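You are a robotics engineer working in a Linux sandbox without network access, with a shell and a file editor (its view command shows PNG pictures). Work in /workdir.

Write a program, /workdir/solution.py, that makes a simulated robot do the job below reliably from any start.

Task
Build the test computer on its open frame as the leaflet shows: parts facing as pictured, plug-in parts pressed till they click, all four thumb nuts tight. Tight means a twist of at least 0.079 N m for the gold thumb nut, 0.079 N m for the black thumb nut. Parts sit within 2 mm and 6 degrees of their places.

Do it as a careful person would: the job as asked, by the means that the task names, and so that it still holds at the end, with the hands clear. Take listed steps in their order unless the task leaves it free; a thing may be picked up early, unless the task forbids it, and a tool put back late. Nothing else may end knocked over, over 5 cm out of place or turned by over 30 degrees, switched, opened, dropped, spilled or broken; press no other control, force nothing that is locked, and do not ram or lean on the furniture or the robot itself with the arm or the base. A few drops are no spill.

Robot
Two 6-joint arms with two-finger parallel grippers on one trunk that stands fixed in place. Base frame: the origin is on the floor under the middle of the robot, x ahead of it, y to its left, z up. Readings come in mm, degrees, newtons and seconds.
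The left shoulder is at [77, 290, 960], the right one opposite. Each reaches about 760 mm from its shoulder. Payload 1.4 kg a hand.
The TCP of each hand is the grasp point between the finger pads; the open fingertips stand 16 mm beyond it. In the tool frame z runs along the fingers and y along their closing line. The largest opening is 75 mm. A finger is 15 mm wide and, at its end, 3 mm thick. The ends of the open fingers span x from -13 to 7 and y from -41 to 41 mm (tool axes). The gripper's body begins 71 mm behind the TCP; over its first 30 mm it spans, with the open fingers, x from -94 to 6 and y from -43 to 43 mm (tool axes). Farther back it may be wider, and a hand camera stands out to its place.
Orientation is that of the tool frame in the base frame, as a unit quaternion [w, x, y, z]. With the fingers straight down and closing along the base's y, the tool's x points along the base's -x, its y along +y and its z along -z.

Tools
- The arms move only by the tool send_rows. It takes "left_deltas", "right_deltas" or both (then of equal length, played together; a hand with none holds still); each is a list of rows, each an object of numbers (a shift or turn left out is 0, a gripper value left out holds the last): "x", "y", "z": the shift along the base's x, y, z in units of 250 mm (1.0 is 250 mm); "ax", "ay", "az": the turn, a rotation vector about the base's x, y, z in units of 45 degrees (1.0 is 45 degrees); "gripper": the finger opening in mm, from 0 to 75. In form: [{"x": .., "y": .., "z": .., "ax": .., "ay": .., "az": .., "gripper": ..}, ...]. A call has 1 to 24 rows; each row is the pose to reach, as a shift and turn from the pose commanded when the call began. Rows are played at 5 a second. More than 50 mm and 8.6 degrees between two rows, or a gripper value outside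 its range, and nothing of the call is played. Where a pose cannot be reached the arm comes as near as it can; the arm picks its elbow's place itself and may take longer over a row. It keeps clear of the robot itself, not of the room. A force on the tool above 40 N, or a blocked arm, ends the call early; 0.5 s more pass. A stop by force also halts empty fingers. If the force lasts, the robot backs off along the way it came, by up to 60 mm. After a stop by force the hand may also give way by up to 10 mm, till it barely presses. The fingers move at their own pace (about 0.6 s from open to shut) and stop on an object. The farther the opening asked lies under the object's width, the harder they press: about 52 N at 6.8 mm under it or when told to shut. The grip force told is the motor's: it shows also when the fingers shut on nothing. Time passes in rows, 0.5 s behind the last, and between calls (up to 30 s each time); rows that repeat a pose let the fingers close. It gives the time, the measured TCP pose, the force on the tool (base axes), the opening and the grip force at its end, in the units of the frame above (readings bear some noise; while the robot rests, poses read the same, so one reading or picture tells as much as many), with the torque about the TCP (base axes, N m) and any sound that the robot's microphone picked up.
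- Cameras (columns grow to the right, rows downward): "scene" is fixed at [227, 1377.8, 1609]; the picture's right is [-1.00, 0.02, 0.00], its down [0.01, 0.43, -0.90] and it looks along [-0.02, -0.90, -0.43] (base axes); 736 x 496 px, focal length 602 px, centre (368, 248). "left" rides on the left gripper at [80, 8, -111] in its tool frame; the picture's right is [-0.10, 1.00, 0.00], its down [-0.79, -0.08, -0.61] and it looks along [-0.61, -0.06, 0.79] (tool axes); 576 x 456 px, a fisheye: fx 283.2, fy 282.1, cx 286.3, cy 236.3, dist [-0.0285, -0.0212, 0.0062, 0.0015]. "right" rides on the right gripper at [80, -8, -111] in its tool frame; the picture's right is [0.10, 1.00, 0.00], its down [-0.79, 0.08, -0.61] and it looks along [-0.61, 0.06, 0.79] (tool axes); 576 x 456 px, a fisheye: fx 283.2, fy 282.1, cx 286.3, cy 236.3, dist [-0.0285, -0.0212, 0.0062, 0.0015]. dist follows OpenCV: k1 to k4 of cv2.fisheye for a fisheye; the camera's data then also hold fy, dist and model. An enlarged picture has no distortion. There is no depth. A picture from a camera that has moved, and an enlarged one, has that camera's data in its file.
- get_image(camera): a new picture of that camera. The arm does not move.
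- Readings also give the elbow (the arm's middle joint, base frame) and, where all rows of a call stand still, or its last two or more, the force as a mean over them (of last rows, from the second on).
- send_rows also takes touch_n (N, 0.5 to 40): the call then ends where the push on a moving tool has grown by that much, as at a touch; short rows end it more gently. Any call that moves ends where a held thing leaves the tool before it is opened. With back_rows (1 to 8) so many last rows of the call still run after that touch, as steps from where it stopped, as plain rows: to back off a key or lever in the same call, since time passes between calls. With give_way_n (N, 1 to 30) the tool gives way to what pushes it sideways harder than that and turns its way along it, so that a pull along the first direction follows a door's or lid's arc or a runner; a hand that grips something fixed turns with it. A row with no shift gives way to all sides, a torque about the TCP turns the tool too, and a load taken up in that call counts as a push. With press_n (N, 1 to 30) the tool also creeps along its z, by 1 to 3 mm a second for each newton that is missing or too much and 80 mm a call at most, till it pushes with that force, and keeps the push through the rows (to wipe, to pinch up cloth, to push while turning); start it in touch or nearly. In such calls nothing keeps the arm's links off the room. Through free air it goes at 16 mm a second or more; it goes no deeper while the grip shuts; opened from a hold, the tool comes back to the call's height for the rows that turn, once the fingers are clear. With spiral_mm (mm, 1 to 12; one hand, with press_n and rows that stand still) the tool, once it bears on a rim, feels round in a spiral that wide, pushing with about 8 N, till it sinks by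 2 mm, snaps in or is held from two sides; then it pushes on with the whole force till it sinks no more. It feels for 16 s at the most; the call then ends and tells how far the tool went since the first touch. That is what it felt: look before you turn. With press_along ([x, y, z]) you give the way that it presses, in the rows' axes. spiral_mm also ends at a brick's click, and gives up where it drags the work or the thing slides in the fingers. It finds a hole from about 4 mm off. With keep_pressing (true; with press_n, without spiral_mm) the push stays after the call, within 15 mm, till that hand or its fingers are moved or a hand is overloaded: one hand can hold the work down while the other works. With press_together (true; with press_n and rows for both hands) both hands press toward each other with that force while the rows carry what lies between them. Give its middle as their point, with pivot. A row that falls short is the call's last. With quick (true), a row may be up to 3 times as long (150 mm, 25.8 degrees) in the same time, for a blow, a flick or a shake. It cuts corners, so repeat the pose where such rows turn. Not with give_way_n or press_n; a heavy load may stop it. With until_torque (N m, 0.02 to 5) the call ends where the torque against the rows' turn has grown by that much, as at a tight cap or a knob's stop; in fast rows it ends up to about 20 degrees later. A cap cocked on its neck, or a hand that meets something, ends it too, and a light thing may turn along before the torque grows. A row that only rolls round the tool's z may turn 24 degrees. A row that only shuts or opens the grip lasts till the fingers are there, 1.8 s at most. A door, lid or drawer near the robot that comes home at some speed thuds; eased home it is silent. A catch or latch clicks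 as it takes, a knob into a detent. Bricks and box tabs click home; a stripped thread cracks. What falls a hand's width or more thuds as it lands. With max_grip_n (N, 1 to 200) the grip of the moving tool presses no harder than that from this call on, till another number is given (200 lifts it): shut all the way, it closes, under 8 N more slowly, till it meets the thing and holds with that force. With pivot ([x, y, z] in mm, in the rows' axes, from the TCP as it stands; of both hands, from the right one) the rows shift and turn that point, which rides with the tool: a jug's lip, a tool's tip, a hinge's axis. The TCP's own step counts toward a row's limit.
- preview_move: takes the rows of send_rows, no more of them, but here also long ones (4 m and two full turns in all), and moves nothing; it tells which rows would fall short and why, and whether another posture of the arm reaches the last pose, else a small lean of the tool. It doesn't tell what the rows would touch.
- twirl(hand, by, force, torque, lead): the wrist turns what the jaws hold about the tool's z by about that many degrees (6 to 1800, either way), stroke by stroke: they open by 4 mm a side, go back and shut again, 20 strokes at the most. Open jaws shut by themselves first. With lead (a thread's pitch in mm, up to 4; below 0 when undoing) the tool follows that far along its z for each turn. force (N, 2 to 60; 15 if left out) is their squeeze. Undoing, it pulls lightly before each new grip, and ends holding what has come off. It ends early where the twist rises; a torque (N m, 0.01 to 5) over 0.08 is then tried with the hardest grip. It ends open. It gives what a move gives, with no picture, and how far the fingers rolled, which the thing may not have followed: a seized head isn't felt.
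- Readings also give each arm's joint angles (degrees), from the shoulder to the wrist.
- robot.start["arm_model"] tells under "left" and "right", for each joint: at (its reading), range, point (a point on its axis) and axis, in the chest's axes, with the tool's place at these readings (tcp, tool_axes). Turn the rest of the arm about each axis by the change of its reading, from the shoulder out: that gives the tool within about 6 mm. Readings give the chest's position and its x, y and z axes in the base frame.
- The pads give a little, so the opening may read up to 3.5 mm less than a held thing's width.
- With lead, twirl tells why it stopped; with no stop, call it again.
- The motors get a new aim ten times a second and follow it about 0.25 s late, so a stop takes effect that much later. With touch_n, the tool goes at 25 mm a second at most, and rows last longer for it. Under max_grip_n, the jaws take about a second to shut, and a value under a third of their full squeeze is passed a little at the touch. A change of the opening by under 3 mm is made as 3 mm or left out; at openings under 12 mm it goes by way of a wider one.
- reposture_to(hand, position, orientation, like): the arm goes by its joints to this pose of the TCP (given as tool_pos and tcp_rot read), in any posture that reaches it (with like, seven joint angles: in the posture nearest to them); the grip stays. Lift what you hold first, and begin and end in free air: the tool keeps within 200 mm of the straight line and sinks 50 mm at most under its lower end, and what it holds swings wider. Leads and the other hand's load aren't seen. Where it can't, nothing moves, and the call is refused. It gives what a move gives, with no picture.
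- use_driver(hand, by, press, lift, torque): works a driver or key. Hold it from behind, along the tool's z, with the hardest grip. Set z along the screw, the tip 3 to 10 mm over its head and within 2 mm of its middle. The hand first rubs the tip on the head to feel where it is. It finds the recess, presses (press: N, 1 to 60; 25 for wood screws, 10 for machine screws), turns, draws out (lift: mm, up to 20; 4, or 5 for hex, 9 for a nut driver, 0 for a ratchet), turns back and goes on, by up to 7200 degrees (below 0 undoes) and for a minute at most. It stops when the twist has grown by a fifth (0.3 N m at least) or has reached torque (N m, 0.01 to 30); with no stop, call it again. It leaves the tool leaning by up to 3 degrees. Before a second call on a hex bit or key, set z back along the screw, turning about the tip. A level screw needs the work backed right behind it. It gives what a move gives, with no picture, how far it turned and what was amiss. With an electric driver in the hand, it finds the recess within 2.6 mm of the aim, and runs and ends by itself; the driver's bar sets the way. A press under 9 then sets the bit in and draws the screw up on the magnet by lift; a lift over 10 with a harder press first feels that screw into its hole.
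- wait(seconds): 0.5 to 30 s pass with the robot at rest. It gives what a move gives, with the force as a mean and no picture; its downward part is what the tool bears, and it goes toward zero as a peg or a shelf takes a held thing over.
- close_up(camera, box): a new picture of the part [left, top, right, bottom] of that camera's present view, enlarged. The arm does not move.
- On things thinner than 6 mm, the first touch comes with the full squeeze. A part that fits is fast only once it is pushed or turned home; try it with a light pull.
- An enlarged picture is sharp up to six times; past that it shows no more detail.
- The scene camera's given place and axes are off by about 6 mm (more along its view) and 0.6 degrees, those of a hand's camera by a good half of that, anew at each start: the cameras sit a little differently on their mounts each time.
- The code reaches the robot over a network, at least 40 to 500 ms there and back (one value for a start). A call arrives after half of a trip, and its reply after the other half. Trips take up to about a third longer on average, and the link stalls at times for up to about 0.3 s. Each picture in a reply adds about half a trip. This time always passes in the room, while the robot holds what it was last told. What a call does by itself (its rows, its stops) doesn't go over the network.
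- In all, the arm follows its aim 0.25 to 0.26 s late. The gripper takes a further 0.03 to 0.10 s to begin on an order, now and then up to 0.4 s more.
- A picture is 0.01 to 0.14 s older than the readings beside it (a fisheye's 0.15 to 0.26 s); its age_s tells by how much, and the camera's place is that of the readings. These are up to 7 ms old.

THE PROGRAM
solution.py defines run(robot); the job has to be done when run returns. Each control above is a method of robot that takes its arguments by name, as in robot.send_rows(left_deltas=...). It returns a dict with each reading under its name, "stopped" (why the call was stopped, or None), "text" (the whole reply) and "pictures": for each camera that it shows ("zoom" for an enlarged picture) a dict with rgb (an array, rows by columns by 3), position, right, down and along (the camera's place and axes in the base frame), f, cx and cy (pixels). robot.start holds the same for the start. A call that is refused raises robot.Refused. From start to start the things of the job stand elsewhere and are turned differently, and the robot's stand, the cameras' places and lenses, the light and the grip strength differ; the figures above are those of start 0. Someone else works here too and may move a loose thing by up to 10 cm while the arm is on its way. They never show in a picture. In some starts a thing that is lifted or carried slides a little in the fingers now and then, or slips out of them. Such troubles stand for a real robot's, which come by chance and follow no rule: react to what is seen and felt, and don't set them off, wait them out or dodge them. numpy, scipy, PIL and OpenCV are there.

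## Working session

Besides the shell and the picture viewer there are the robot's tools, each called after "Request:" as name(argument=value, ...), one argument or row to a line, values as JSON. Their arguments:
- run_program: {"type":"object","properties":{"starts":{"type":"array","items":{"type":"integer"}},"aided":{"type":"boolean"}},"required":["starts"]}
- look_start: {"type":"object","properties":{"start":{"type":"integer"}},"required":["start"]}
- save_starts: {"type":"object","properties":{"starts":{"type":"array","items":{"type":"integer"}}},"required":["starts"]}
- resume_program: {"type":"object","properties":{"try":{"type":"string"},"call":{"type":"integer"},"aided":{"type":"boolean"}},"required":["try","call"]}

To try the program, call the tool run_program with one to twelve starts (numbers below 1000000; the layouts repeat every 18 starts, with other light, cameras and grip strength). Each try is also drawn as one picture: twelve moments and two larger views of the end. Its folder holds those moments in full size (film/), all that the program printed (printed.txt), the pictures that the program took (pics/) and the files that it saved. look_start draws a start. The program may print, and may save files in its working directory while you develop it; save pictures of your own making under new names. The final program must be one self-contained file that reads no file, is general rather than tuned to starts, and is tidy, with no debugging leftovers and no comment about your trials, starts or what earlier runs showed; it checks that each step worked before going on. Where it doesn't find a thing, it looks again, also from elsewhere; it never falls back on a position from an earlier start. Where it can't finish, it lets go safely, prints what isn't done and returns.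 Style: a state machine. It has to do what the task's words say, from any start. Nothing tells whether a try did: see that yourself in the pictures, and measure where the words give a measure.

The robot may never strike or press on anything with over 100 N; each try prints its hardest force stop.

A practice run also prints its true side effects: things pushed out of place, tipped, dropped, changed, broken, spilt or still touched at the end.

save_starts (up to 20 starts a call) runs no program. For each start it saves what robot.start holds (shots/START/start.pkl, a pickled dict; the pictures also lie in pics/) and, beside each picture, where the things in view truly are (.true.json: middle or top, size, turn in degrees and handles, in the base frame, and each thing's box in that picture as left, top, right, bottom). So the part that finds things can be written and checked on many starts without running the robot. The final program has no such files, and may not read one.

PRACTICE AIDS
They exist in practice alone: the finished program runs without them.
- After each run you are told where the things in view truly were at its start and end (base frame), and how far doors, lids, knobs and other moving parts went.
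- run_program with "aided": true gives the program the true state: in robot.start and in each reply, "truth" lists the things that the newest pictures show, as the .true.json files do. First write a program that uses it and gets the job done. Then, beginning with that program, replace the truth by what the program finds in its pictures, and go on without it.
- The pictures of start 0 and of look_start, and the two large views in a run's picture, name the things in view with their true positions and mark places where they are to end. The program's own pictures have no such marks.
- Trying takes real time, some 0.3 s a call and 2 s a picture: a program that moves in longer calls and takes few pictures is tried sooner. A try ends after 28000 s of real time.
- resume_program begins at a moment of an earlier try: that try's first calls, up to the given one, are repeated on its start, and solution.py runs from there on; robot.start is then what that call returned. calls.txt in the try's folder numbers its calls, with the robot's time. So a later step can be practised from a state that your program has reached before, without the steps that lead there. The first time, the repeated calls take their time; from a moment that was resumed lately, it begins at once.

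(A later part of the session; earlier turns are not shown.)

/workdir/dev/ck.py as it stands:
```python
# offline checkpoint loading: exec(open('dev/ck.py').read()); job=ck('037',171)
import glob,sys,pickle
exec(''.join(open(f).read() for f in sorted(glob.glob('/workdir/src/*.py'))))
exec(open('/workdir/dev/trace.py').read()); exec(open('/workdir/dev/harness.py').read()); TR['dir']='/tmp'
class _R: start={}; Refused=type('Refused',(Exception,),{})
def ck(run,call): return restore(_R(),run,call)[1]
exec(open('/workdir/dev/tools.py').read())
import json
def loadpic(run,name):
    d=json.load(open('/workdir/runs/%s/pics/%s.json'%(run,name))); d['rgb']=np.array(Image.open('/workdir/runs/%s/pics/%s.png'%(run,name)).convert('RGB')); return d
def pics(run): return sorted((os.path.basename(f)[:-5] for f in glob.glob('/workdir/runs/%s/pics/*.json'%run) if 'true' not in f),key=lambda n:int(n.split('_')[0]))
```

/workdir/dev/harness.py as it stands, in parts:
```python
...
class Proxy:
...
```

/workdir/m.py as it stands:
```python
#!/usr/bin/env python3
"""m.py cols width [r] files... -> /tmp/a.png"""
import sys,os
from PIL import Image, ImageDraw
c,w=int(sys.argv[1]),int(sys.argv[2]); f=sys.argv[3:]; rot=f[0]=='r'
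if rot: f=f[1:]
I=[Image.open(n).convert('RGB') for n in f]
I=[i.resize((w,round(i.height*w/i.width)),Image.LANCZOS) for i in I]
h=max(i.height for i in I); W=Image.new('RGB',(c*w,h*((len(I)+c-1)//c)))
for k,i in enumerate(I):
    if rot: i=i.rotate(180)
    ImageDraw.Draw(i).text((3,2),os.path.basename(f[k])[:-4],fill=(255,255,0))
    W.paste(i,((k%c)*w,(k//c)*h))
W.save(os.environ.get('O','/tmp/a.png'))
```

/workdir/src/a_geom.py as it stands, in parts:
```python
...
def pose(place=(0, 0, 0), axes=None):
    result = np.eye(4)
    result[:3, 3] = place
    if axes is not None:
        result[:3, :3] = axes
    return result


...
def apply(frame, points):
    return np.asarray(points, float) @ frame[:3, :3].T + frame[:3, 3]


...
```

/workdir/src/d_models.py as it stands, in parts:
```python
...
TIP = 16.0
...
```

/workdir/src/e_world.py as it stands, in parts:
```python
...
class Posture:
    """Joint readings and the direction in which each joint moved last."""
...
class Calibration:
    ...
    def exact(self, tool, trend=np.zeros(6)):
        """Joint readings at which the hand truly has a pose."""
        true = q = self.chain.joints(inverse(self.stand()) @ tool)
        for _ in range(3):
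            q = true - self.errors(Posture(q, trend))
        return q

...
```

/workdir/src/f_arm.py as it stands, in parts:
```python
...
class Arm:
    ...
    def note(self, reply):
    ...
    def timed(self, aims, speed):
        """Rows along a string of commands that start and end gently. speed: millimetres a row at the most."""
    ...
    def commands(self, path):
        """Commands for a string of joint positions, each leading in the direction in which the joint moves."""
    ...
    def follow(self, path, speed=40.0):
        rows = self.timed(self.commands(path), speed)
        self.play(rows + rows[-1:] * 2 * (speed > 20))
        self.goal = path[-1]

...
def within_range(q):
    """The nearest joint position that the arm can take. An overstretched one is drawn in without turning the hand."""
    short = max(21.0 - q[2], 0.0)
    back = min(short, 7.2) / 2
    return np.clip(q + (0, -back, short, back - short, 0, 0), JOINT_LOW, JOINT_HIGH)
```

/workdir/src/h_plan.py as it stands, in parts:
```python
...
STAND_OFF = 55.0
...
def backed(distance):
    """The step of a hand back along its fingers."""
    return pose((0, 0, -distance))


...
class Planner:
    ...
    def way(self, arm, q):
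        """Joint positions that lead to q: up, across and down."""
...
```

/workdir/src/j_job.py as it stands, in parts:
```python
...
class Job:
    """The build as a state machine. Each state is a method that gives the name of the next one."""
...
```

```bash
cd /workdir && for c in 0953 0956 0981 0994 1007 1023 1043 1048 1062 1064 1068; do echo "== $c"; grep -E "^right_(tool_pos|joint|ft_force)" runs/052_start51/ck$c.txt | tr '\n' ' '; echo; done; sed -n 1015,1060p runs/052_start51/printed.txt | cut -c1-200
```

```text
== 0953
right_tool_pos: [731.0, -189.1, 794.1] right_ft_force: [0.0, -1.4, -0.9] right_joint angles: [9.6, 83.1, 0.0, 20.5, 42.6, 76.6, -104.6] 
== 0956
right_tool_pos: [759.6, -200.6, 827.8] right_ft_force: [-4.6, -0.5, -0.9] right_joint angles: [11.2, 70.9, 0.0, 50.7, 4.5, 88.1, -92.3] 
== 0981
right_tool_pos: [757.9, -202.7, 758.4] right_ft_force: [0.6, -0.1, 0.5] right_joint angles: [10.9, 81.2, 0.0, 43.0, 5.9, 87.6, -92.7] 
== 0994
right_tool_pos: [759.4, -200.7, 757.2] right_ft_force: [0.6, 0.0, -1.6] right_joint angles: [11.0, 81.8, 0.0, 42.1, 6.0, 87.2, -92.6] 
== 1007
right_tool_pos: [759.6, -201.8, 757.0] right_ft_force: [0.3, -0.7, -1.2] right_joint angles: [10.9, 81.7, 0.0, 42.6, 5.1, 87.4, -92.7] 
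== 1023
right_tool_pos: [748.9, -182.4, 759.0] right_ft_force: [-2.1, -0.2, 0.8] right_joint angles: [12.4, 77.4, 0.0, 53.6, -8.1, 115.1, 72.6] 
== 1043
right_tool_pos: [661.5, -110.7, 846.1] right_ft_force: [1.3, 0.9, 0.4] right_joint angles: [20.0, 71.2, 0.0, 28.3, 55.7, 84.8, -99.6] 
== 1048
right_tool_pos: [481.9, -274.3, 856.4] right_ft_force: [-1.4, 0.3, -0.6] right_joint angles: [3.8, 40.9, 0.0, 76.4, 55.9, 91.6, 2.9] 
== 1062

== 1064
right_tool_pos: [364.8, -46.4, 927.8] right_ft_force: [-0.3, -0.7, -0.3] right_joint angles: [42.8, 33.5, 0.0, 72.4, 72.1, 86.3, -46.9] 
== 1068

== checkpoint 1045 recover button t=2644 real=3952
choose button
== checkpoint 1045 coax button t=2644 real=3953
== checkpoint 1045 make_room button t=2644 real=3953
Trouble in 'make_room': the button cannot be got hold of
== checkpoint 1045 recover button t=2644 real=3953
!!!! GIVING UP button
choose drive pick right 3.18 20.4 [ 0.26  0.01 -0.97] [ 555.8  -272.72  744.14]
== checkpoint 1045 pick drive t=2644 real=3954
   #1047 send_rows [] stopped in row 22 (right hand): the arm was blocked; the commanded pose is now the measured one []
Trouble in 'pick': the right arm was stopped: stopped in row 22 (right hand): the arm was blocked; the commanded pose is now the measured one
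== checkpoint 1048 recover drive t=2656 real=3963
== checkpoint 1050 review drive t=2660 real=3965
322 meas card          ok  q0.40 s0.39 c0.42 n492 su3.4 tw[-6.6 -2.1 -1.3 -0.8  0.8 -0.2] @[ 568.5 -339.9  742.8]
323 meas memory        BAD q0.08 s0.11 c0.06 n399 su0.6 tw[-0.3  0.6  0.5  0.1 -0.1  0.3] @[374.1 -36.1 793.9]
324 meas drive         BAD q0.18 s0.11 c0.30 n585 su1.2 tw[ 0.4 -1.3 -0.3 -0.  -0.   0.2] @[ 556.2 -274.   743.8]
325 meas fan           BAD q0.09 s0.05 c0.16 n560 su2.3 tw[ 3.  -3.1  1.  -0.1 -0.2 -0.4] @[ 791.2 -186.5  754.7]
326 meas button*       ok  q0.55 s0.64 c0.48 n202 su5.6 tw[27.6  6.2  7.7 -0.1 -0.9 -1. ] @[ 710.7 -102.1  768. ]
guess drive 0.36 [ 551.64 -270.69  801.44]
guess drive 0.19 [ 570.23 -258.55  800.59]
guess drive 1.85 [ 577.27 -293.06  855.26]
guess drive 0.51 [ 577.89 -274.1   817.45]
   cand [(0.66, 4)] 0.35 0.74 0.55
327 iden drive         ok  q0.66 s0.71 c0.61 n676 su2.3 tw[ 3.1  4.1 -8.8 -0.8  5.8 -2.9] @[ 583.3 -267.   758.8]
guess fan 0.65 [ 636.14 -224.93  786.04]
guess fan -0.04 [ 748.4  -193.83  781.31]
guess fan 0.34 [652.24 -84.56 794.24]
guess fan 0.15 [ 641.61 -182.71  771.68]
== checkpoint 1062 search drive t=2666 real=3990
   #1063 send_rows [] stopped in row 15 (right hand): the arm was blocked; the commanded pose is now the measured one []
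Trouble in 'search': the right arm was stopped: stopped in row 15 (right hand): the arm was blocked; the commanded pose is now the measured one
== checkpoint 1064 recover drive t=2682 real=3995
== checkpoint 1064 search drive t=2682 real=3995
guess fan 0.86 [ 770.14 -184.33  759.87]
guess fan 0.79 [ 770.39 -181.78  757.09]
   cand [(0.71, 90), (0.71, 90), (0.66, 90), (0.71, 90), (0.7, 90), (0.71, 90), (0.71, 90), (0.66, 90), (0.64, 90), (0.12, 5), (0.28, 29)] 0.69 0.91 0.51
328 iden fan           ok  q0.71 s0.85 c0.60 n257 su1.3 tw[ 7.   2.3 -2.5 -3.6 -1.8 -2.2] @[ 784.1 -182.8  753.4]
   cand [(0.36, 11), (0.36, 23), (0.49, 161)] 0.45 0.46 0.53
329 iden memory        BAD q0.49 s0.55 c0.43 n473 su0.7 tw[-2.4  1.9  1.4  2.1  2.2  1. ] @[372.7 -35.4 794.6]
guess memory 0.24 [354.92 -20.05 824.12]
   cand [(0.46, 117), (0.44, 115)] 0.37 0.22 0.55
330 iden memory        BAD q0.46 s0.60 c0.36 n438 su0.7 tw[ 0.2 -2.8  0.2 -2.5  1.2  1.7] @[359.8 -36.6 831.9]
== checkpoint 1068 search drive t=2687 real=4012
331 meas drive         BAD q0.26 s0.24 c0.29 n684 su2.8 tw[-1.  -4.3 -1.  -0.8  0.2  0.7] @[ 582.2 -272.   758.3]
guess memory 0.67 [361.34 -25.27 794.66]
guess memory 0.45 [356.57  -8.94 792.66]
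```

```bash
cd /workdir && cat > /tmp/t2.py <<'E'
exec(open('/workdir/dev/ck.py').read())
job=ck('052_start51',1045); K=job.skills; arm=job.arms[1]; fan=job.thing; m=job.move
print(job.state, arm.goal.round(1), arm.posture.q.round(1), arm.aim.round(1), arm.tool[:3,3].round())
tool=fan.pose@m.grasp@backed(STAND_OFF); q=within_range(arm.calibration.exact(tool)); print('target',q.round(1),tool[:3,3].round(),tool[:3,2].round(2))
path=K.planner.way(arm,q)
rows=arm.timed(arm.commands(path),40.)
for i,r in enumerate(rows): print(i,r.round(1),arm.chain.tool(r)[:3,3].round(), apply(arm.calibration.tool(Posture(r,np.zeros(6))),(0,0,TIP)).round())
E
OMP_NUM_THREADS=1 python3 /tmp/t2.py; sed -n 1043,1050p runs/052_start51/calls.txt; sed -n 1060,1066p runs/052_start51/calls.txt; cat runs/052_start51/ck1043.txt | grep -v left_; cat runs/052_start51/ck1045.txt | grep -v left_
```

```text
pick [ 19.9  65.2  21.   71.2  85.2 -99.9] [  19.8   65.7   19.7   72.1   85.3 -100.2] [  19.8   64.3   20.7   71.7   85.5 -100.2] [ 638. -120.  935.]
target [ 3.7 41.3 71.9 56.8 91.5  3. ] [ 510. -274.  876.] [ 0.26  0.01 -0.97]
0 [ 19.5  63.8  21.7  71.4  85.6 -98.2] [ 634. -129.  934.] [ 644. -122.  930.]
1 [ 18.9  62.9  23.7  70.8  85.9 -94.1] [ 631. -138.  932.] [ 641. -132.  927.]
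2 [ 17.9  61.5  26.7  69.9  86.2 -88. ] [ 626. -152.  928.] [ 637. -145.  922.]
3 [ 17.   60.1  29.7  69.   86.6 -81.9] [ 621. -164.  924.] [ 632. -158.  918.]
4 [ 16.   58.7  32.7  68.   87.  -75.9] [ 614. -176.  921.] [ 626. -171.  914.]
5 [ 15.   57.3  35.8  67.1  87.3 -69.8] [ 607. -188.  917.] [ 619. -182.  910.]
6 [ 14.1  55.9  38.8  66.2  87.7 -63.7] [ 600. -198.  913.] [ 612. -193.  906.]
7 [ 13.1  54.5  41.8  65.3  88.1 -57.6] [ 592. -208.  910.] [ 604. -204.  902.]
8 [ 12.2  53.   44.8  64.4  88.5 -51.5] [ 584. -218.  907.] [ 596. -214.  898.]
9 [ 11.2  51.6  47.8  63.5  88.8 -45.4] [ 575. -226.  903.] [ 588. -223.  894.]
10 [ 10.3  50.2  50.8  62.6  89.2 -39.3] [ 566. -234.  900.] [ 579. -231.  890.]
11 [  9.3  48.8  53.9  61.7  89.6 -33.2] [ 557. -242.  897.] [ 570. -239.  887.]
12 [  8.3  47.4  56.9  60.8  90.  -27.1] [ 548. -249.  894.] [ 561. -246.  883.]
13 [  7.4  46.   59.9  59.8  90.3 -21. ] [ 539. -255.  891.] [ 553. -253.  880.]
14 [  6.4  44.6  62.9  58.9  90.7 -14.9] [ 531. -261.  888.] [ 544. -259.  877.]
15 [ 5.5 43.2 65.9 58.  91.1 -8.8] [ 522. -266.  885.] [ 535. -265.  874.]
16 [ 4.5 41.8 69.  57.1 91.5 -2.7] [ 513. -271.  882.] [ 526. -270.  871.]
17 [ 3.9 40.8 71.  56.5 91.7  1.4] [ 507. -274.  880.] [ 520. -274.  869.]
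18 [ 3.5 40.4 72.  56.2 91.8  3.4] [ 504. -275.  879.] [ 518. -275.  868.]
19 [ 3.5 40.4 72.  56.2 91.8  3.4] [ 504. -275.  879.] [ 518. -275.  868.]
1043 2634.4 s send_rows
1044 2639.4 s send_rows
1045 2644.0 s send_rows
1046 2648.9 s send_rows
1047 2654.8 s send_rows
1048 2655.9 s reposture_to
1049 2657.4 s send_rows
1050 2660.2 s send_rows
1060 2673.2 s close_up
1061 2675.0 s close_up
1062 2676.2 s close_up
1063 2681.3 s send_rows
1064 2682.3 s reposture_to
1065 2687.3 s send_rows
1066 2687.6 s get_image
t: 2634.4
right_tool_pos: [661.5, -110.7, 846.1]
right_tcp_rot: [-0.193, 0.848, -0.482, 0.104]
right_ft_force: [1.3, 0.9, 0.4]
right_moment: [0.01, 0.0, -0.04]
right_gripper_width: 0.0
right_gripper_force: 40.2
right_joint angles: [20.0, 71.2, 0.0, 28.3, 55.7, 84.8, -99.6]
right_elbow: [314.0, -207.9, 1044.9]
right joints allow a turn about the tool's z of: [0.0, -10.0]
chest position: [-0.1, -0.0, 960.1]
chest axes: [[1.0, 0.0, 0.0], [0.0, 1.0, 0.0], [0.0, 0.0, 1.0]]
stops so far: 10, the hardest at 40 N
t: 2644.0
right_tool_pos: [634.7, -124.6, 925.8]
right_tcp_rot: [-0.174, 0.853, -0.483, 0.095]
right_ft_force: [1.0, -0.3, -0.7]
right_moment: [0.0, 0.0, 0.03]
right_gripper_width: 0.0
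right_gripper_force: 39.6
right_joint angles: [19.8, 65.6, 0.0, 19.9, 72.0, 85.4, -100.3]
right_elbow: [305.1, -211.9, 1069.0]
right joints allow a turn about the tool's z of: [0.0, -10.0]
chest position: [-0.1, -0.0, 960.1]
chest axes: [[1.0, 0.0, 0.0], [0.0, 1.0, 0.0], [0.0, 0.0, 1.0]]
stops so far: 10, the hardest at 40 N
```

```bash
cd /workdir && cat dev/go.py | head -60; cat mk.py; cat > dev/x_j3.py <<'E'
def run(robot):
    robot=Proxy(robot); job=Job(robot); arm=job.arms[1]
    def show(tag):
        r=arm.reply; q=np.delete(np.array(r['right_joint angles']),2)
        print('%-22s'%tag,'t %.1f'%r['t'],'q-aim',(q-arm.aim).round(1),'dpos',(np.array(r['right_tool_pos'])-arm.chain.tool(arm.aim)[:3,3]).round(0),r['right_ft_force'])
    def wait(s): arm.note(robot.wait(seconds=s)); show('  wait %.1f'%s)
    def go(q,speed,tag):
        try: arm.follow([np.array(q,float)],speed); show(tag)
        except Trouble as e: print(tag,'TROUBLE',e); show(tag)
    q1=(3.7,36.3,71.9,56.8,91.5,3.)
    go(q1,40,'init')
    for j3,hold,speed in [(21,1,40),(21,15,40),(24,15,40),(28,15,40),(35,15,40),(21,15,15),(21,1,15)]:
        print('--- J3',j3,'hold',hold,'speed',speed)
        go((19.9,62.2,j3,71.2,85.2,-99.9),40,'out'); wait(.5); wait(hold)
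        go(q1,speed,'back'); wait(.5); wait(.5); wait(1); wait(3)
E
./mk.py dev/x_j3.py
```

```text
OPT={}
import re
def start_number():
    m=re.search(r'start(\d+)',os.getcwd()); print('cwd',os.getcwd()); return int(m.group(1)) if m else -1
DROPS={}; RNG=np.random.default_rng(5); JOB=[None]
_carry=Skills.carry_to
def _carry_to(K,arm,thing,seat):
    if thing.name not in DROPS: return _carry(K,arm,thing,seat)
    if DROPS[thing.name]>0:
        DROPS[thing.name]-=1; K.make_way(arm)
        q=within_range(arm.calibration.exact(K.place(seat)@pose((0,0,seat.rim+16))@inverse(thing.local)))
        rows=arm.timed(arm.commands(K.planner.way(arm,q)),30.); k=RNG.integers(1,max(2,int(.6*len(rows))))
        arm.play(rows[:k]); p=thing.middle
        arm.play(rows[k:k+2]+rows[k+1:k+2],min(75.,arm.opening+14)); arm.goal=arm.posture.q.copy()
        raise Trouble('DROP %s at %s'%(thing.name,p.round()))
    if not OPT.get('only') or thing.name=='mainboard': return _carry(K,arm,thing,seat)
    job=JOB[0]; print('RECOVERED',thing.name); job.steps[:]=[s for s in job.steps if s.name!=thing.name]
    job.troubles,job.searches,job.coaxings,job.shunned=-1,0,0,[]
    K.lay_down(arm); raise Trouble('next')
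Skills.carry_to=_carry_to
ALL={'mainboard':1,'gold nut':2,'processor':2,'contact frame':2,'heat sink':2,'black nut':1,'power module':1,'memory':2,'cooler':1,'fan':1,'button':1,'drive':2,'card':2}
def run(robot):
    start_number()
    if 'at' in OPT:
        robot,job=restore(robot,*(which(robot,OPT['at']) if isinstance(OPT['at'],list) else OPT['at'])); fresh(job)
        if 'state' in OPT: job.state=OPT['state']
        if 'prep' in OPT: OPT['prep'](job)
    else:
        robot=Proxy(robot); job=Job(robot)
    JOB[0]=job
    if 'per' in OPT:
        job.advance(); OPT.update(OPT['per'](job.scene.bench.pose[:2,3],job.scene.computer))
    DROPS.update(OPT.get('drops',{}))
    drive(robot,job,until=OPT.get('until'),stop_on_trouble=OPT.get('stop',False),skip=OPT.get('skip',()),patience=OPT.get('patience',99),cap=OPT.get('cap',5400))
#!/usr/bin/env python3
"""mk.py [dev script] -> solution.py (with trace + harness); mk.py final -> clean build"""
import sys,glob,re
src=''.join(open(f).read() for f in sorted(glob.glob('/workdir/src/*.py')))
if sys.argv[1]=='final':
    out=re.sub(r'(?m)^\s*trace\(.*\)\n','',src)
else:
    out=src+'\n'+open('/workdir/dev/trace.py').read()+open('/workdir/dev/harness.py').read()+open(sys.argv[1]).read()
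    for a in sys.argv[2:]: out+='\n'+a
compile(out,'solution.py','exec'); open('/workdir/solution.py','w').write(out)
```

Request:
run_program(
  starts=[51],
)

```text
start 51: the program ran to its end; ended at 232 s after 60 calls; force stops 0; side effects: none; picture: runs/053_start51/film.png
truly, at the start (base frame, mm): open test frame middle [565.0, 42.0, 756.0], turned -83.0 degrees; bare mainboard middle [565.0, 295.0, 776.0], turned -90.0 degrees; desktop processor middle [415.0, 355.0, 758.0], turned -90.0 degrees; contact frame middle [415.0, 260.0, 759.0], turned -90.0 degrees; gold thumb nut middle [390.0, 88.0, 747.0], turned 122.0 degrees; black thumb nut middle [410.0, 138.0, 747.0], turned 46.0 degrees; purple memory module middle [399.0, -210.0, 760.0], turned -90.0 degrees; gold thumb nut middle [350.0, 191.0, 747.0], turned 159.0 degrees; black thumb nut middle [555.0, -111.0, 747.0], turned -166.0 degrees; purple memory module middle [440.0, -210.0, 760.0], turned -90.0 degrees; chipset heat sink middle [406.0, 24.0, 749.0], turned 64.0 degrees; start button module middle [680.0, -193.0, 748.0], turned 33.0 degrees; plug-in power module middle [420.0, -327.0, 763.0], turned -90.0 degrees; tower cooler middle [599.0, -180.0, 797.0], turned -90.0 degrees; cooler fan middle [791.0, -180.0, 752.0], turned -145.0 degrees; slim graphics card middle [565.0, -330.0, 783.0], turned -90.0 degrees
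truly, at the end (base frame, mm): open test frame middle [565.0, 42.0, 756.0], turned -83.0 degrees; bare mainboard middle [565.0, 295.0, 776.0], turned -90.0 degrees; desktop processor middle [415.0, 355.0, 758.0], turned -90.0 degrees; contact frame middle [415.0, 260.0, 759.0], turned -90.0 degrees; gold thumb nut middle [390.0, 88.0, 747.0], turned 122.0 degrees; black thumb nut middle [410.0, 138.0, 747.0], turned 46.0 degrees; purple memory module middle [399.0, -210.0, 760.0], turned -90.0 degrees; gold thumb nut middle [350.0, 191.0, 747.0], turned 159.0 degrees; black thumb nut middle [555.0, -111.0, 747.0], turned -166.0 degrees; purple memory module middle [440.0, -210.0, 760.0], turned -90.0 degrees; chipset heat sink middle [406.0, 24.0, 749.0], turned 64.0 degrees; start button module middle [680.0, -193.0, 748.0], turned 33.0 degrees; plug-in power module middle [420.0, -327.0, 763.0], turned -90.0 degrees; tower cooler middle [599.0, -180.0, 797.0], turned -90.0 degrees; cooler fan middle [791.0, -180.0, 752.0], turned -145.0 degrees; slim graphics card middle [565.0, -330.0, 783.0], turned -90.0 degrees
           t 159.2 q-aim [ 0.3  0.6  0.2  0.  -0.2 -0.3] dpos [-2.  2. -5.] [1.0, -0.5, 0.0]
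  wait 0.5             t 160.5 q-aim [ 0.3  0.6  0.2  0.  -0.2 -0.3] dpos [-2.  2. -5.] [0.4, 0.8, 0.0]
  wait 0.5             t 161.8 q-aim [ 0.3  0.6  0.2  0.  -0.2 -0.3] dpos [-2.  2. -5.] [1.4, -0.1, 0.4]
  wait 1.0             t 163.6 q-aim [ 0.2  0.6  0.2  0.  -0.2 -0.3] dpos [-2.  2. -5.] [0.7, -0.4, 1.4]
  wait 3.0             t 167.4 q-aim [ 0.2  0.6  0.2  0.  -0.2 -0.3] dpos [-2.  2. -5.] [0.2, 0.0, -0.3]
--- J3 21 hold 15 speed 15
   #42 send_rows [] stopped in row 22 (right hand): the arm was blocked; the commanded pose is now the measured one []
out TROUBLE the right arm was stopped: stopped in row 22 (right hand): the arm was blocked; the commanded pose is now the measured one
out                    t 174.1 q-aim [ 0.  -2.   3.6 -2.5  0.  -0.1] dpos [2. 1. 3.] [-3.3, -1.4, -1.2]
  wait 0.5             t 175.4 q-aim [ 0.   0.3  0.1  0.2  0.  -0.1] dpos [-1. -0. -4.] [0.8, 0.8, 0.0]
  wait 15.0            t 191.1 q-aim [ 0.   0.2  0.3  0.1  0.  -0.1] dpos [-1. -0. -4.] [1.3, 0.8, -0.1]
back                   t 199.3 q-aim [ 0.3  1.  -0.4  0.  -0.  -0.4] dpos [ 1.  2. -5.] [0.6, 0.1, 0.2]
  wait 0.5             t 200.6 q-aim [ 0.3  0.9 -0.4  0.  -0.  -0.4] dpos [ 1.  2. -5.] [1.4, 0.0, 0.3]
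  wait 0.5             t 201.9 q-aim [ 0.3  0.9 -0.4  0.  -0.  -0.4] dpos [ 1.  2. -5.] [1.9, 1.0, 0.1]
  wait 1.0             t 203.7 q-aim [ 0.3  0.9 -0.4  0.  -0.  -0.3] dpos [ 1.  2. -5.] [0.8, 0.1, -0.1]
  wait 3.0             t 207.5 q-aim [ 0.3  0.9 -0.4  0.  -0.  -0.3] dpos [ 1.  2. -5.] [0.6, -0.3, 0.9]
--- J3 21 hold 1 speed 15
out                    t 212.7 q-aim [-0.2  0.6  0.6  0.   0.2  0.4] dpos [ -1.  -3. -11.] [1.7, 0.7, 0.2]
  wait 0.5             t 214.0 q-aim [-0.2  0.6  0.6  0.   0.2  0.4] dpos [ -1.  -3. -11.] [2.6, -0.1, -0.4]
  wait 1.0             t 215.8 q-aim [-0.2  0.6  1.1  0.   0.2  0.4] dpos [ -2.  -4. -13.] [2.0, 0.3, 0.4]
back                   t 223.8 q-aim [ 0.3  0.8  0.  -0.1 -0.2 -0.2] dpos [-0.  3. -5.] [1.8, 0.1, -0.1]
  wait 0.5             t 225.1 q-aim [ 0.3  0.7  0.  -0.1 -0.2 -0.2] dpos [-0.  3. -5.] [0.7, -0.2, 0.6]
  wait 0.5             t 226.4 q-aim [ 0.3  0.7  0.  -0.1 -0.2 -0.2] dpos [-0.  3. -5.] [1.2, 0.4, 0.3]
  wait 1.0             t 228.2 q-aim [ 0.3  0.7  0.  -0.1 -0.2 -0.2] dpos [-0.  3. -5.] [0.5, 1.0, -0.3]
  wait 3.0             t 231.9 q-aim [ 0.3  0.7  0.  -0.1 -0.2 -0.1] dpos [-0.  3. -5.] [1.0, 0.3, 0.3]
```

```bash
cd /workdir && cut -c1-150 runs/053_start51/printed.txt | head -62
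```

```text
init                   t 3.2 q-aim [ 0.1 -0.3 -0.2  1.1 -0.2  0. ] dpos [-4.  1.  3.] [-1.5, -0.1, 0.3]
--- J3 21 hold 1 speed 40
out                    t 8.2 q-aim [-0.1 -2.2  2.3 -1.8  0.2  0.3] dpos [ 3. -2. 12.] [1.3, 0.3, 1.5]
  wait 0.5             t 9.5 q-aim [-0.1 -2.2  2.9 -1.8  0.2  0.3] dpos [ 1. -2.  9.] [0.1, 0.2, -0.5]
  wait 1.0             t 11.4 q-aim [-0.1 -2.2  2.9 -1.8  0.2  0.3] dpos [ 1. -2.  8.] [-0.1, 0.0, 0.9]
back                   t 16.6 q-aim [ 0.4  0.6  2.1 -0.1 -0.  -0.3] dpos [-10.   2. -14.] [-1.6, -0.7, -1.2]
  wait 0.5             t 17.9 q-aim [ 0.4  0.5  1.6 -0.1 -0.  -0.3] dpos [ -7.   2. -11.] [-0.1, 0.0, -1.2]
  wait 0.5             t 19.2 q-aim [ 0.4  0.5  1.6 -0.1 -0.  -0.3] dpos [ -7.   2. -11.] [-0.5, 0.2, -0.6]
  wait 1.0             t 21.0 q-aim [ 0.4  0.5  1.6 -0.1 -0.  -0.3] dpos [ -7.   2. -11.] [-0.9, 0.6, -1.5]
  wait 3.0             t 24.8 q-aim [ 0.3  0.5  1.5 -0.1 -0.  -0.3] dpos [ -7.   2. -10.] [-0.3, -0.3, -0.3]
--- J3 21 hold 15 speed 40
out                    t 30.0 q-aim [ 0.1 -0.6  1.3 -0.5  0.2  0.5] dpos [-1. -1. -1.] [2.7, 1.3, 0.5]
  wait 0.5             t 31.2 q-aim [-0.  -0.6  1.4 -0.7  0.2  0.5] dpos [-1. -1. -2.] [0.6, -0.1, 0.7]
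  wait 15.0            t 47.0 q-aim [ 0.1 -0.7  2.  -0.7  0.2  0.5] dpos [-2. -1. -4.] [1.5, 0.5, -0.2]
back                   t 52.3 q-aim [ 0.3  0.9  1.4 -0.  -0.2 -0.3] dpos [ -7.   2. -13.] [-0.8, 0.8, -0.8]
  wait 0.5             t 53.5 q-aim [ 0.3  0.9  0.9 -0.1 -0.2 -0.3] dpos [ -5.   2. -10.] [-1.3, -0.7, -0.6]
  wait 0.5             t 54.8 q-aim [ 0.3  0.9  0.9 -0.1 -0.2 -0.3] dpos [ -5.   2. -10.] [-0.2, 0.1, -0.7]
  wait 1.0             t 56.6 q-aim [ 0.3  0.9  0.9 -0.  -0.2 -0.3] dpos [ -5.   2. -10.] [-1.0, -0.2, -0.9]
  wait 3.0             t 60.4 q-aim [ 0.3  0.8  0.8 -0.  -0.2 -0.3] dpos [ -4.   2. -10.] [-1.1, 0.3, -0.5]
--- J3 24 hold 15 speed 40
out                    t 65.6 q-aim [-0.   2.8 -2.1  1.7  0.2  0.4] dpos [ -2.  -3. -18.] [0.3, 0.1, -1.4]
  wait 0.5             t 66.9 q-aim [-0.  -0.6 -0.3 -0.8  0.2  0.4] dpos [ 4. -0.  9.] [1.6, 1.0, 0.0]
  wait 15.0            t 82.7 q-aim [ 0.1 -0.6 -0.1 -0.8  0.2  0.4] dpos [3. 0. 7.] [0.3, -0.1, 0.1]
back                   t 88.0 q-aim [ 0.4  0.7  1.8 -0.1 -0.  -0.2] dpos [ -8.   2. -13.] [-0.5, -0.2, -1.5]
  wait 0.5             t 89.2 q-aim [ 0.4  0.7  1.3 -0.1 -0.  -0.2] dpos [ -6.   2. -11.] [-1.1, -0.6, -0.7]
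  wait 0.5             t 90.5 q-aim [ 0.4  0.7  1.2 -0.1 -0.  -0.2] dpos [ -6.   2. -11.] [-0.7, -0.2, -0.4]
  wait 1.0             t 92.3 q-aim [ 0.4  0.7  0.3  0.  -0.2 -0.2] dpos [-2.  2. -6.] [0.3, 0.1, -1.0]
  wait 3.0             t 96.1 q-aim [ 0.3  0.7  0.2  0.  -0.  -0.2] dpos [-2.  2. -6.] [-0.1, -0.8, -0.9]
--- J3 28 hold 15 speed 40
out                    t 101.2 q-aim [-0.1  3.  -3.7  2.   0.2  0.3] dpos [  0.  -2. -12.] [1.8, 0.4, 0.6]
  wait 0.5             t 102.5 q-aim [-0.1  3.  -3.2  2.   0.2  0.3] dpos [ -1.  -3. -15.] [2.9, -0.1, -0.5]
  wait 15.0            t 118.3 q-aim [-0.1  2.8 -3.   2.   0.2  0.3] dpos [ -1.  -2. -14.] [2.5, 0.3, -0.1]
back                   t 123.5 q-aim [ 0.3  1.1  1.3  0.2 -0.2 -0.4] dpos [ -8.   2. -14.] [-0.8, -0.2, -0.7]
  wait 0.5             t 124.8 q-aim [ 0.3  1.1  0.8  0.1 -0.2 -0.4] dpos [ -6.   2. -11.] [-0.3, -0.4, 0.3]
  wait 0.5             t 126.0 q-aim [ 0.3  1.1  0.8  0.1 -0.2 -0.3] dpos [ -6.   2. -11.] [0.3, -1.0, -0.4]
  wait 1.0             t 127.8 q-aim [ 0.3  1.1  0.8  0.1 -0.2 -0.3] dpos [ -5.   2. -11.] [0.6, -0.8, -0.3]
  wait 3.0             t 131.6 q-aim [ 0.3  1.   0.7  0.1 -0.2 -0.3] dpos [ -5.   2. -10.] [-0.5, 0.2, -1.1]
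--- J3 35 hold 15 speed 40
out                    t 136.8 q-aim [-0.  -0.5 -0.7  0.5  0.2  0.4] dpos [ 1. -0.  8.] [0.4, -0.4, 1.1]
  wait 0.5             t 138.2 q-aim [-0.  -0.5 -0.7  0.5  0.2  0.4] dpos [ 1. -0.  7.] [0.4, 0.6, -0.1]
  wait 15.0            t 154.0 q-aim [ 0.1 -0.5 -0.5  0.5  0.2  0.4] dpos [ 0. -0.  6.] [0.5, 1.0, -0.7]
back                   t 159.2 q-aim [ 0.3  0.6  0.2  0.  -0.2 -0.3] dpos [-2.  2. -5.] [1.0, -0.5, 0.0]
  wait 0.5             t 160.5 q-aim [ 0.3  0.6  0.2  0.  -0.2 -0.3] dpos [-2.  2. -5.] [0.4, 0.8, 0.0]
  wait 0.5             t 161.8 q-aim [ 0.3  0.6  0.2  0.  -0.2 -0.3] dpos [-2.  2. -5.] [1.4, -0.1, 0.4]
  wait 1.0             t 163.6 q-aim [ 0.2  0.6  0.2  0.  -0.2 -0.3] dpos [-2.  2. -5.] [0.7, -0.4, 1.4]
  wait 3.0             t 167.4 q-aim [ 0.2  0.6  0.2  0.  -0.2 -0.3] dpos [-2.  2. -5.] [0.2, 0.0, -0.3]
--- J3 21 hold 15 speed 15
   #42 send_rows [] stopped in row 22 (right hand): the arm was blocked; the commanded pose is now the measured one []
out TROUBLE the right arm was stopped: stopped in row 22 (right hand): the arm was blocked; the commanded pose is now the measured one
out                    t 174.1 q-aim [ 0.  -2.   3.6 -2.5  0.  -0.1] dpos [2. 1. 3.] [-3.3, -1.4, -1.2]
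  wait 0.5             t 175.4 q-aim [ 0.   0.3  0.1  0.2  0.  -0.1] dpos [-1. -0. -4.] [0.8, 0.8, 0.0]
  wait 15.0            t 191.1 q-aim [ 0.   0.2  0.3  0.1  0.  -0.1] dpos [-1. -0. -4.] [1.3, 0.8, -0.1]
back                   t 199.3 q-aim [ 0.3  1.  -0.4  0.  -0.  -0.4] dpos [ 1.  2. -5.] [0.6, 0.1, 0.2]
  wait 0.5             t 200.6 q-aim [ 0.3  0.9 -0.4  0.  -0.  -0.4] dpos [ 1.  2. -5.] [1.4, 0.0, 0.3]
  wait 0.5             t 201.9 q-aim [ 0.3  0.9 -0.4  0.  -0.  -0.4] dpos [ 1.  2. -5.] [1.9, 1.0, 0.1]
  wait 1.0             t 203.7 q-aim [ 0.3  0.9 -0.4  0.  -0.  -0.3] dpos [ 1.  2. -5.] [0.8, 0.1, -0.1]
  wait 3.0             t 207.5 q-aim [ 0.3  0.9 -0.4  0.  -0.  -0.3] dpos [ 1.  2. -5.] [0.6, -0.3, 0.9]
--- J3 21 hold 1 speed 15
out                    t 212.7 q-aim [-0.2  0.6  0.6  0.   0.2  0.4] dpos [ -1.  -3. -11.] [1.7, 0.7, 0.2]
  wait 0.5             t 214.0 q-aim [-0.2  0.6  0.6  0.   0.2  0.4] dpos [ -1.  -3. -11.] [2.6, -0.1, -0.4]
  wait 1.0             t 215.8 q-aim [-0.2  0.6  1.1  0.   0.2  0.4] dpos [ -2.  -4. -13.] [2.0, 0.3, 0.4]
back                   t 223.8 q-aim [ 0.3  0.8  0.  -0.1 -0.2 -0.2] dpos [-0.  3. -5.] [1.8, 0.1, -0.1]
```

```bash
cd /workdir && sed -n 1060,1100p runs/052_start51/printed.txt | cut -c1-170 | grep -v "guess\|cand"; ./m.py 2 600 runs/052_start51/m324.jpg runs/052_start51/m327.jpg runs/052_start51/m331.jpg runs/052_start51/m326.jpg
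```

```text
332 iden memory        ok  q0.55 s0.61 c0.49 n532 su1.8 tw[ 2.2 -7.4  1.3 10.2  1.   4.5] @[361.8 -28.2 806.3]
== checkpoint 1073 search drive t=2700 real=4026
== checkpoint 1076 search drive t=2711 real=4032
333 meas button*       ok  q0.59 s0.70 c0.50 n290 su4.9 tw[-29.  -12.5  -4.4  -0.    0.7   0.1] @[ 683.7 -110.5  756.9]
334 iden drive         BAD q0.70 s0.70 c0.70 n113 su1.7 tw[-6.6 -1.9 -0.8 -0.3  5.3  1.9] @[ 516.7 -267.   845.5]
== checkpoint 1080 search drive t=2720 real=4043
== checkpoint 1083 search drive t=2731 real=4053
335 meas memory        ok  q0.51 s0.50 c0.52 n696 su1.5 tw[ 1.6 -0.7 -0.4  0.1 -0.5  1.8] @[364.6 -28.8 805.7]
336 iden drive         BAD q0.51 s0.45 c0.59 n497 su2.2 tw[ 1.5 -0.3 -7.5  2.3  7.1  0.7] @[ 550.4 -272.7  763.2]
== checkpoint 1088 search drive t=2739 real=4066
337 meas button        ok  q0.48 s0.56 c0.41 n246 su2.7 tw[-11.1   1.6  -3.1   0.3   1.1  -1.1] @[ 678.6 -107.2  758.1]
338 iden drive         ok  q0.67 s0.62 c0.73 n240 su1.6 tw[-3.9  9.8  2.6 10.3  2.4 -1.7] @[ 560.3 -274.5  746.6]
choose drive pick right 3.52 20.4 [ 0.25 -0.01 -0.97] [ 560.37 -274.49  746.27]
== checkpoint 1093 pick drive t=2752 real=4082
339 meas drive         ok  q0.63 s0.61 c0.65 n537 su3.2 tw[-5.3 -1.1 -1.8  2.1  0.6 -5.1] @[ 554.5 -273.7  744.5]
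340 meas drive         ok  q0.60 s0.67 c0.54 n297 su1.7 tw[-0.6 -0.2 -0.6  0.1 -0.3 -0. ] @[ 556.2 -273.   744.7]
close_on miss [-5.35 -0.38 -3.57]
close_on miss [-3.96 -0.63 -1.43]
close_on miss [-1.68  0.58 -0.91]
gripped 6.2 7.0
choose drive deliver right 1.78 20.4 [ 0.26  0.03 -0.97] [472.67 -51.4  751.34]
== checkpoint 1104 deliver drive t=2784 real=4108
witness [ 33.76  12.46 114.04  33.17  83.54  -7.62]
341 meas frame         ok  q0.64 s0.63 c0.64 n398 su2.3 tw[ 0.5 -0.3  2.   0.  -0.2 -0.1] @[427.5  45.  742.4]
342 meas drive         ok  q0.62 s0.74 c0.52 n284 su0.8 tw[ 0.5  0.   0.2 -0.  -1.   0.1] @[476.3 -51.7 785.6]
343 meas frame         ok  q0.63 s0.60 c0.67 n235 su1.4 tw[-0.7  0.6  0.3  0.1  0.1 -0. ] @[425.9  45.7 740.8]
344 meas drive         ok  q0.79 s0.86 c0.74 n398 su0.6 tw[ 0.1 -0.3  0.6 -0.1  0.1 -0.1] @[476.2 -52.  786.2]
```

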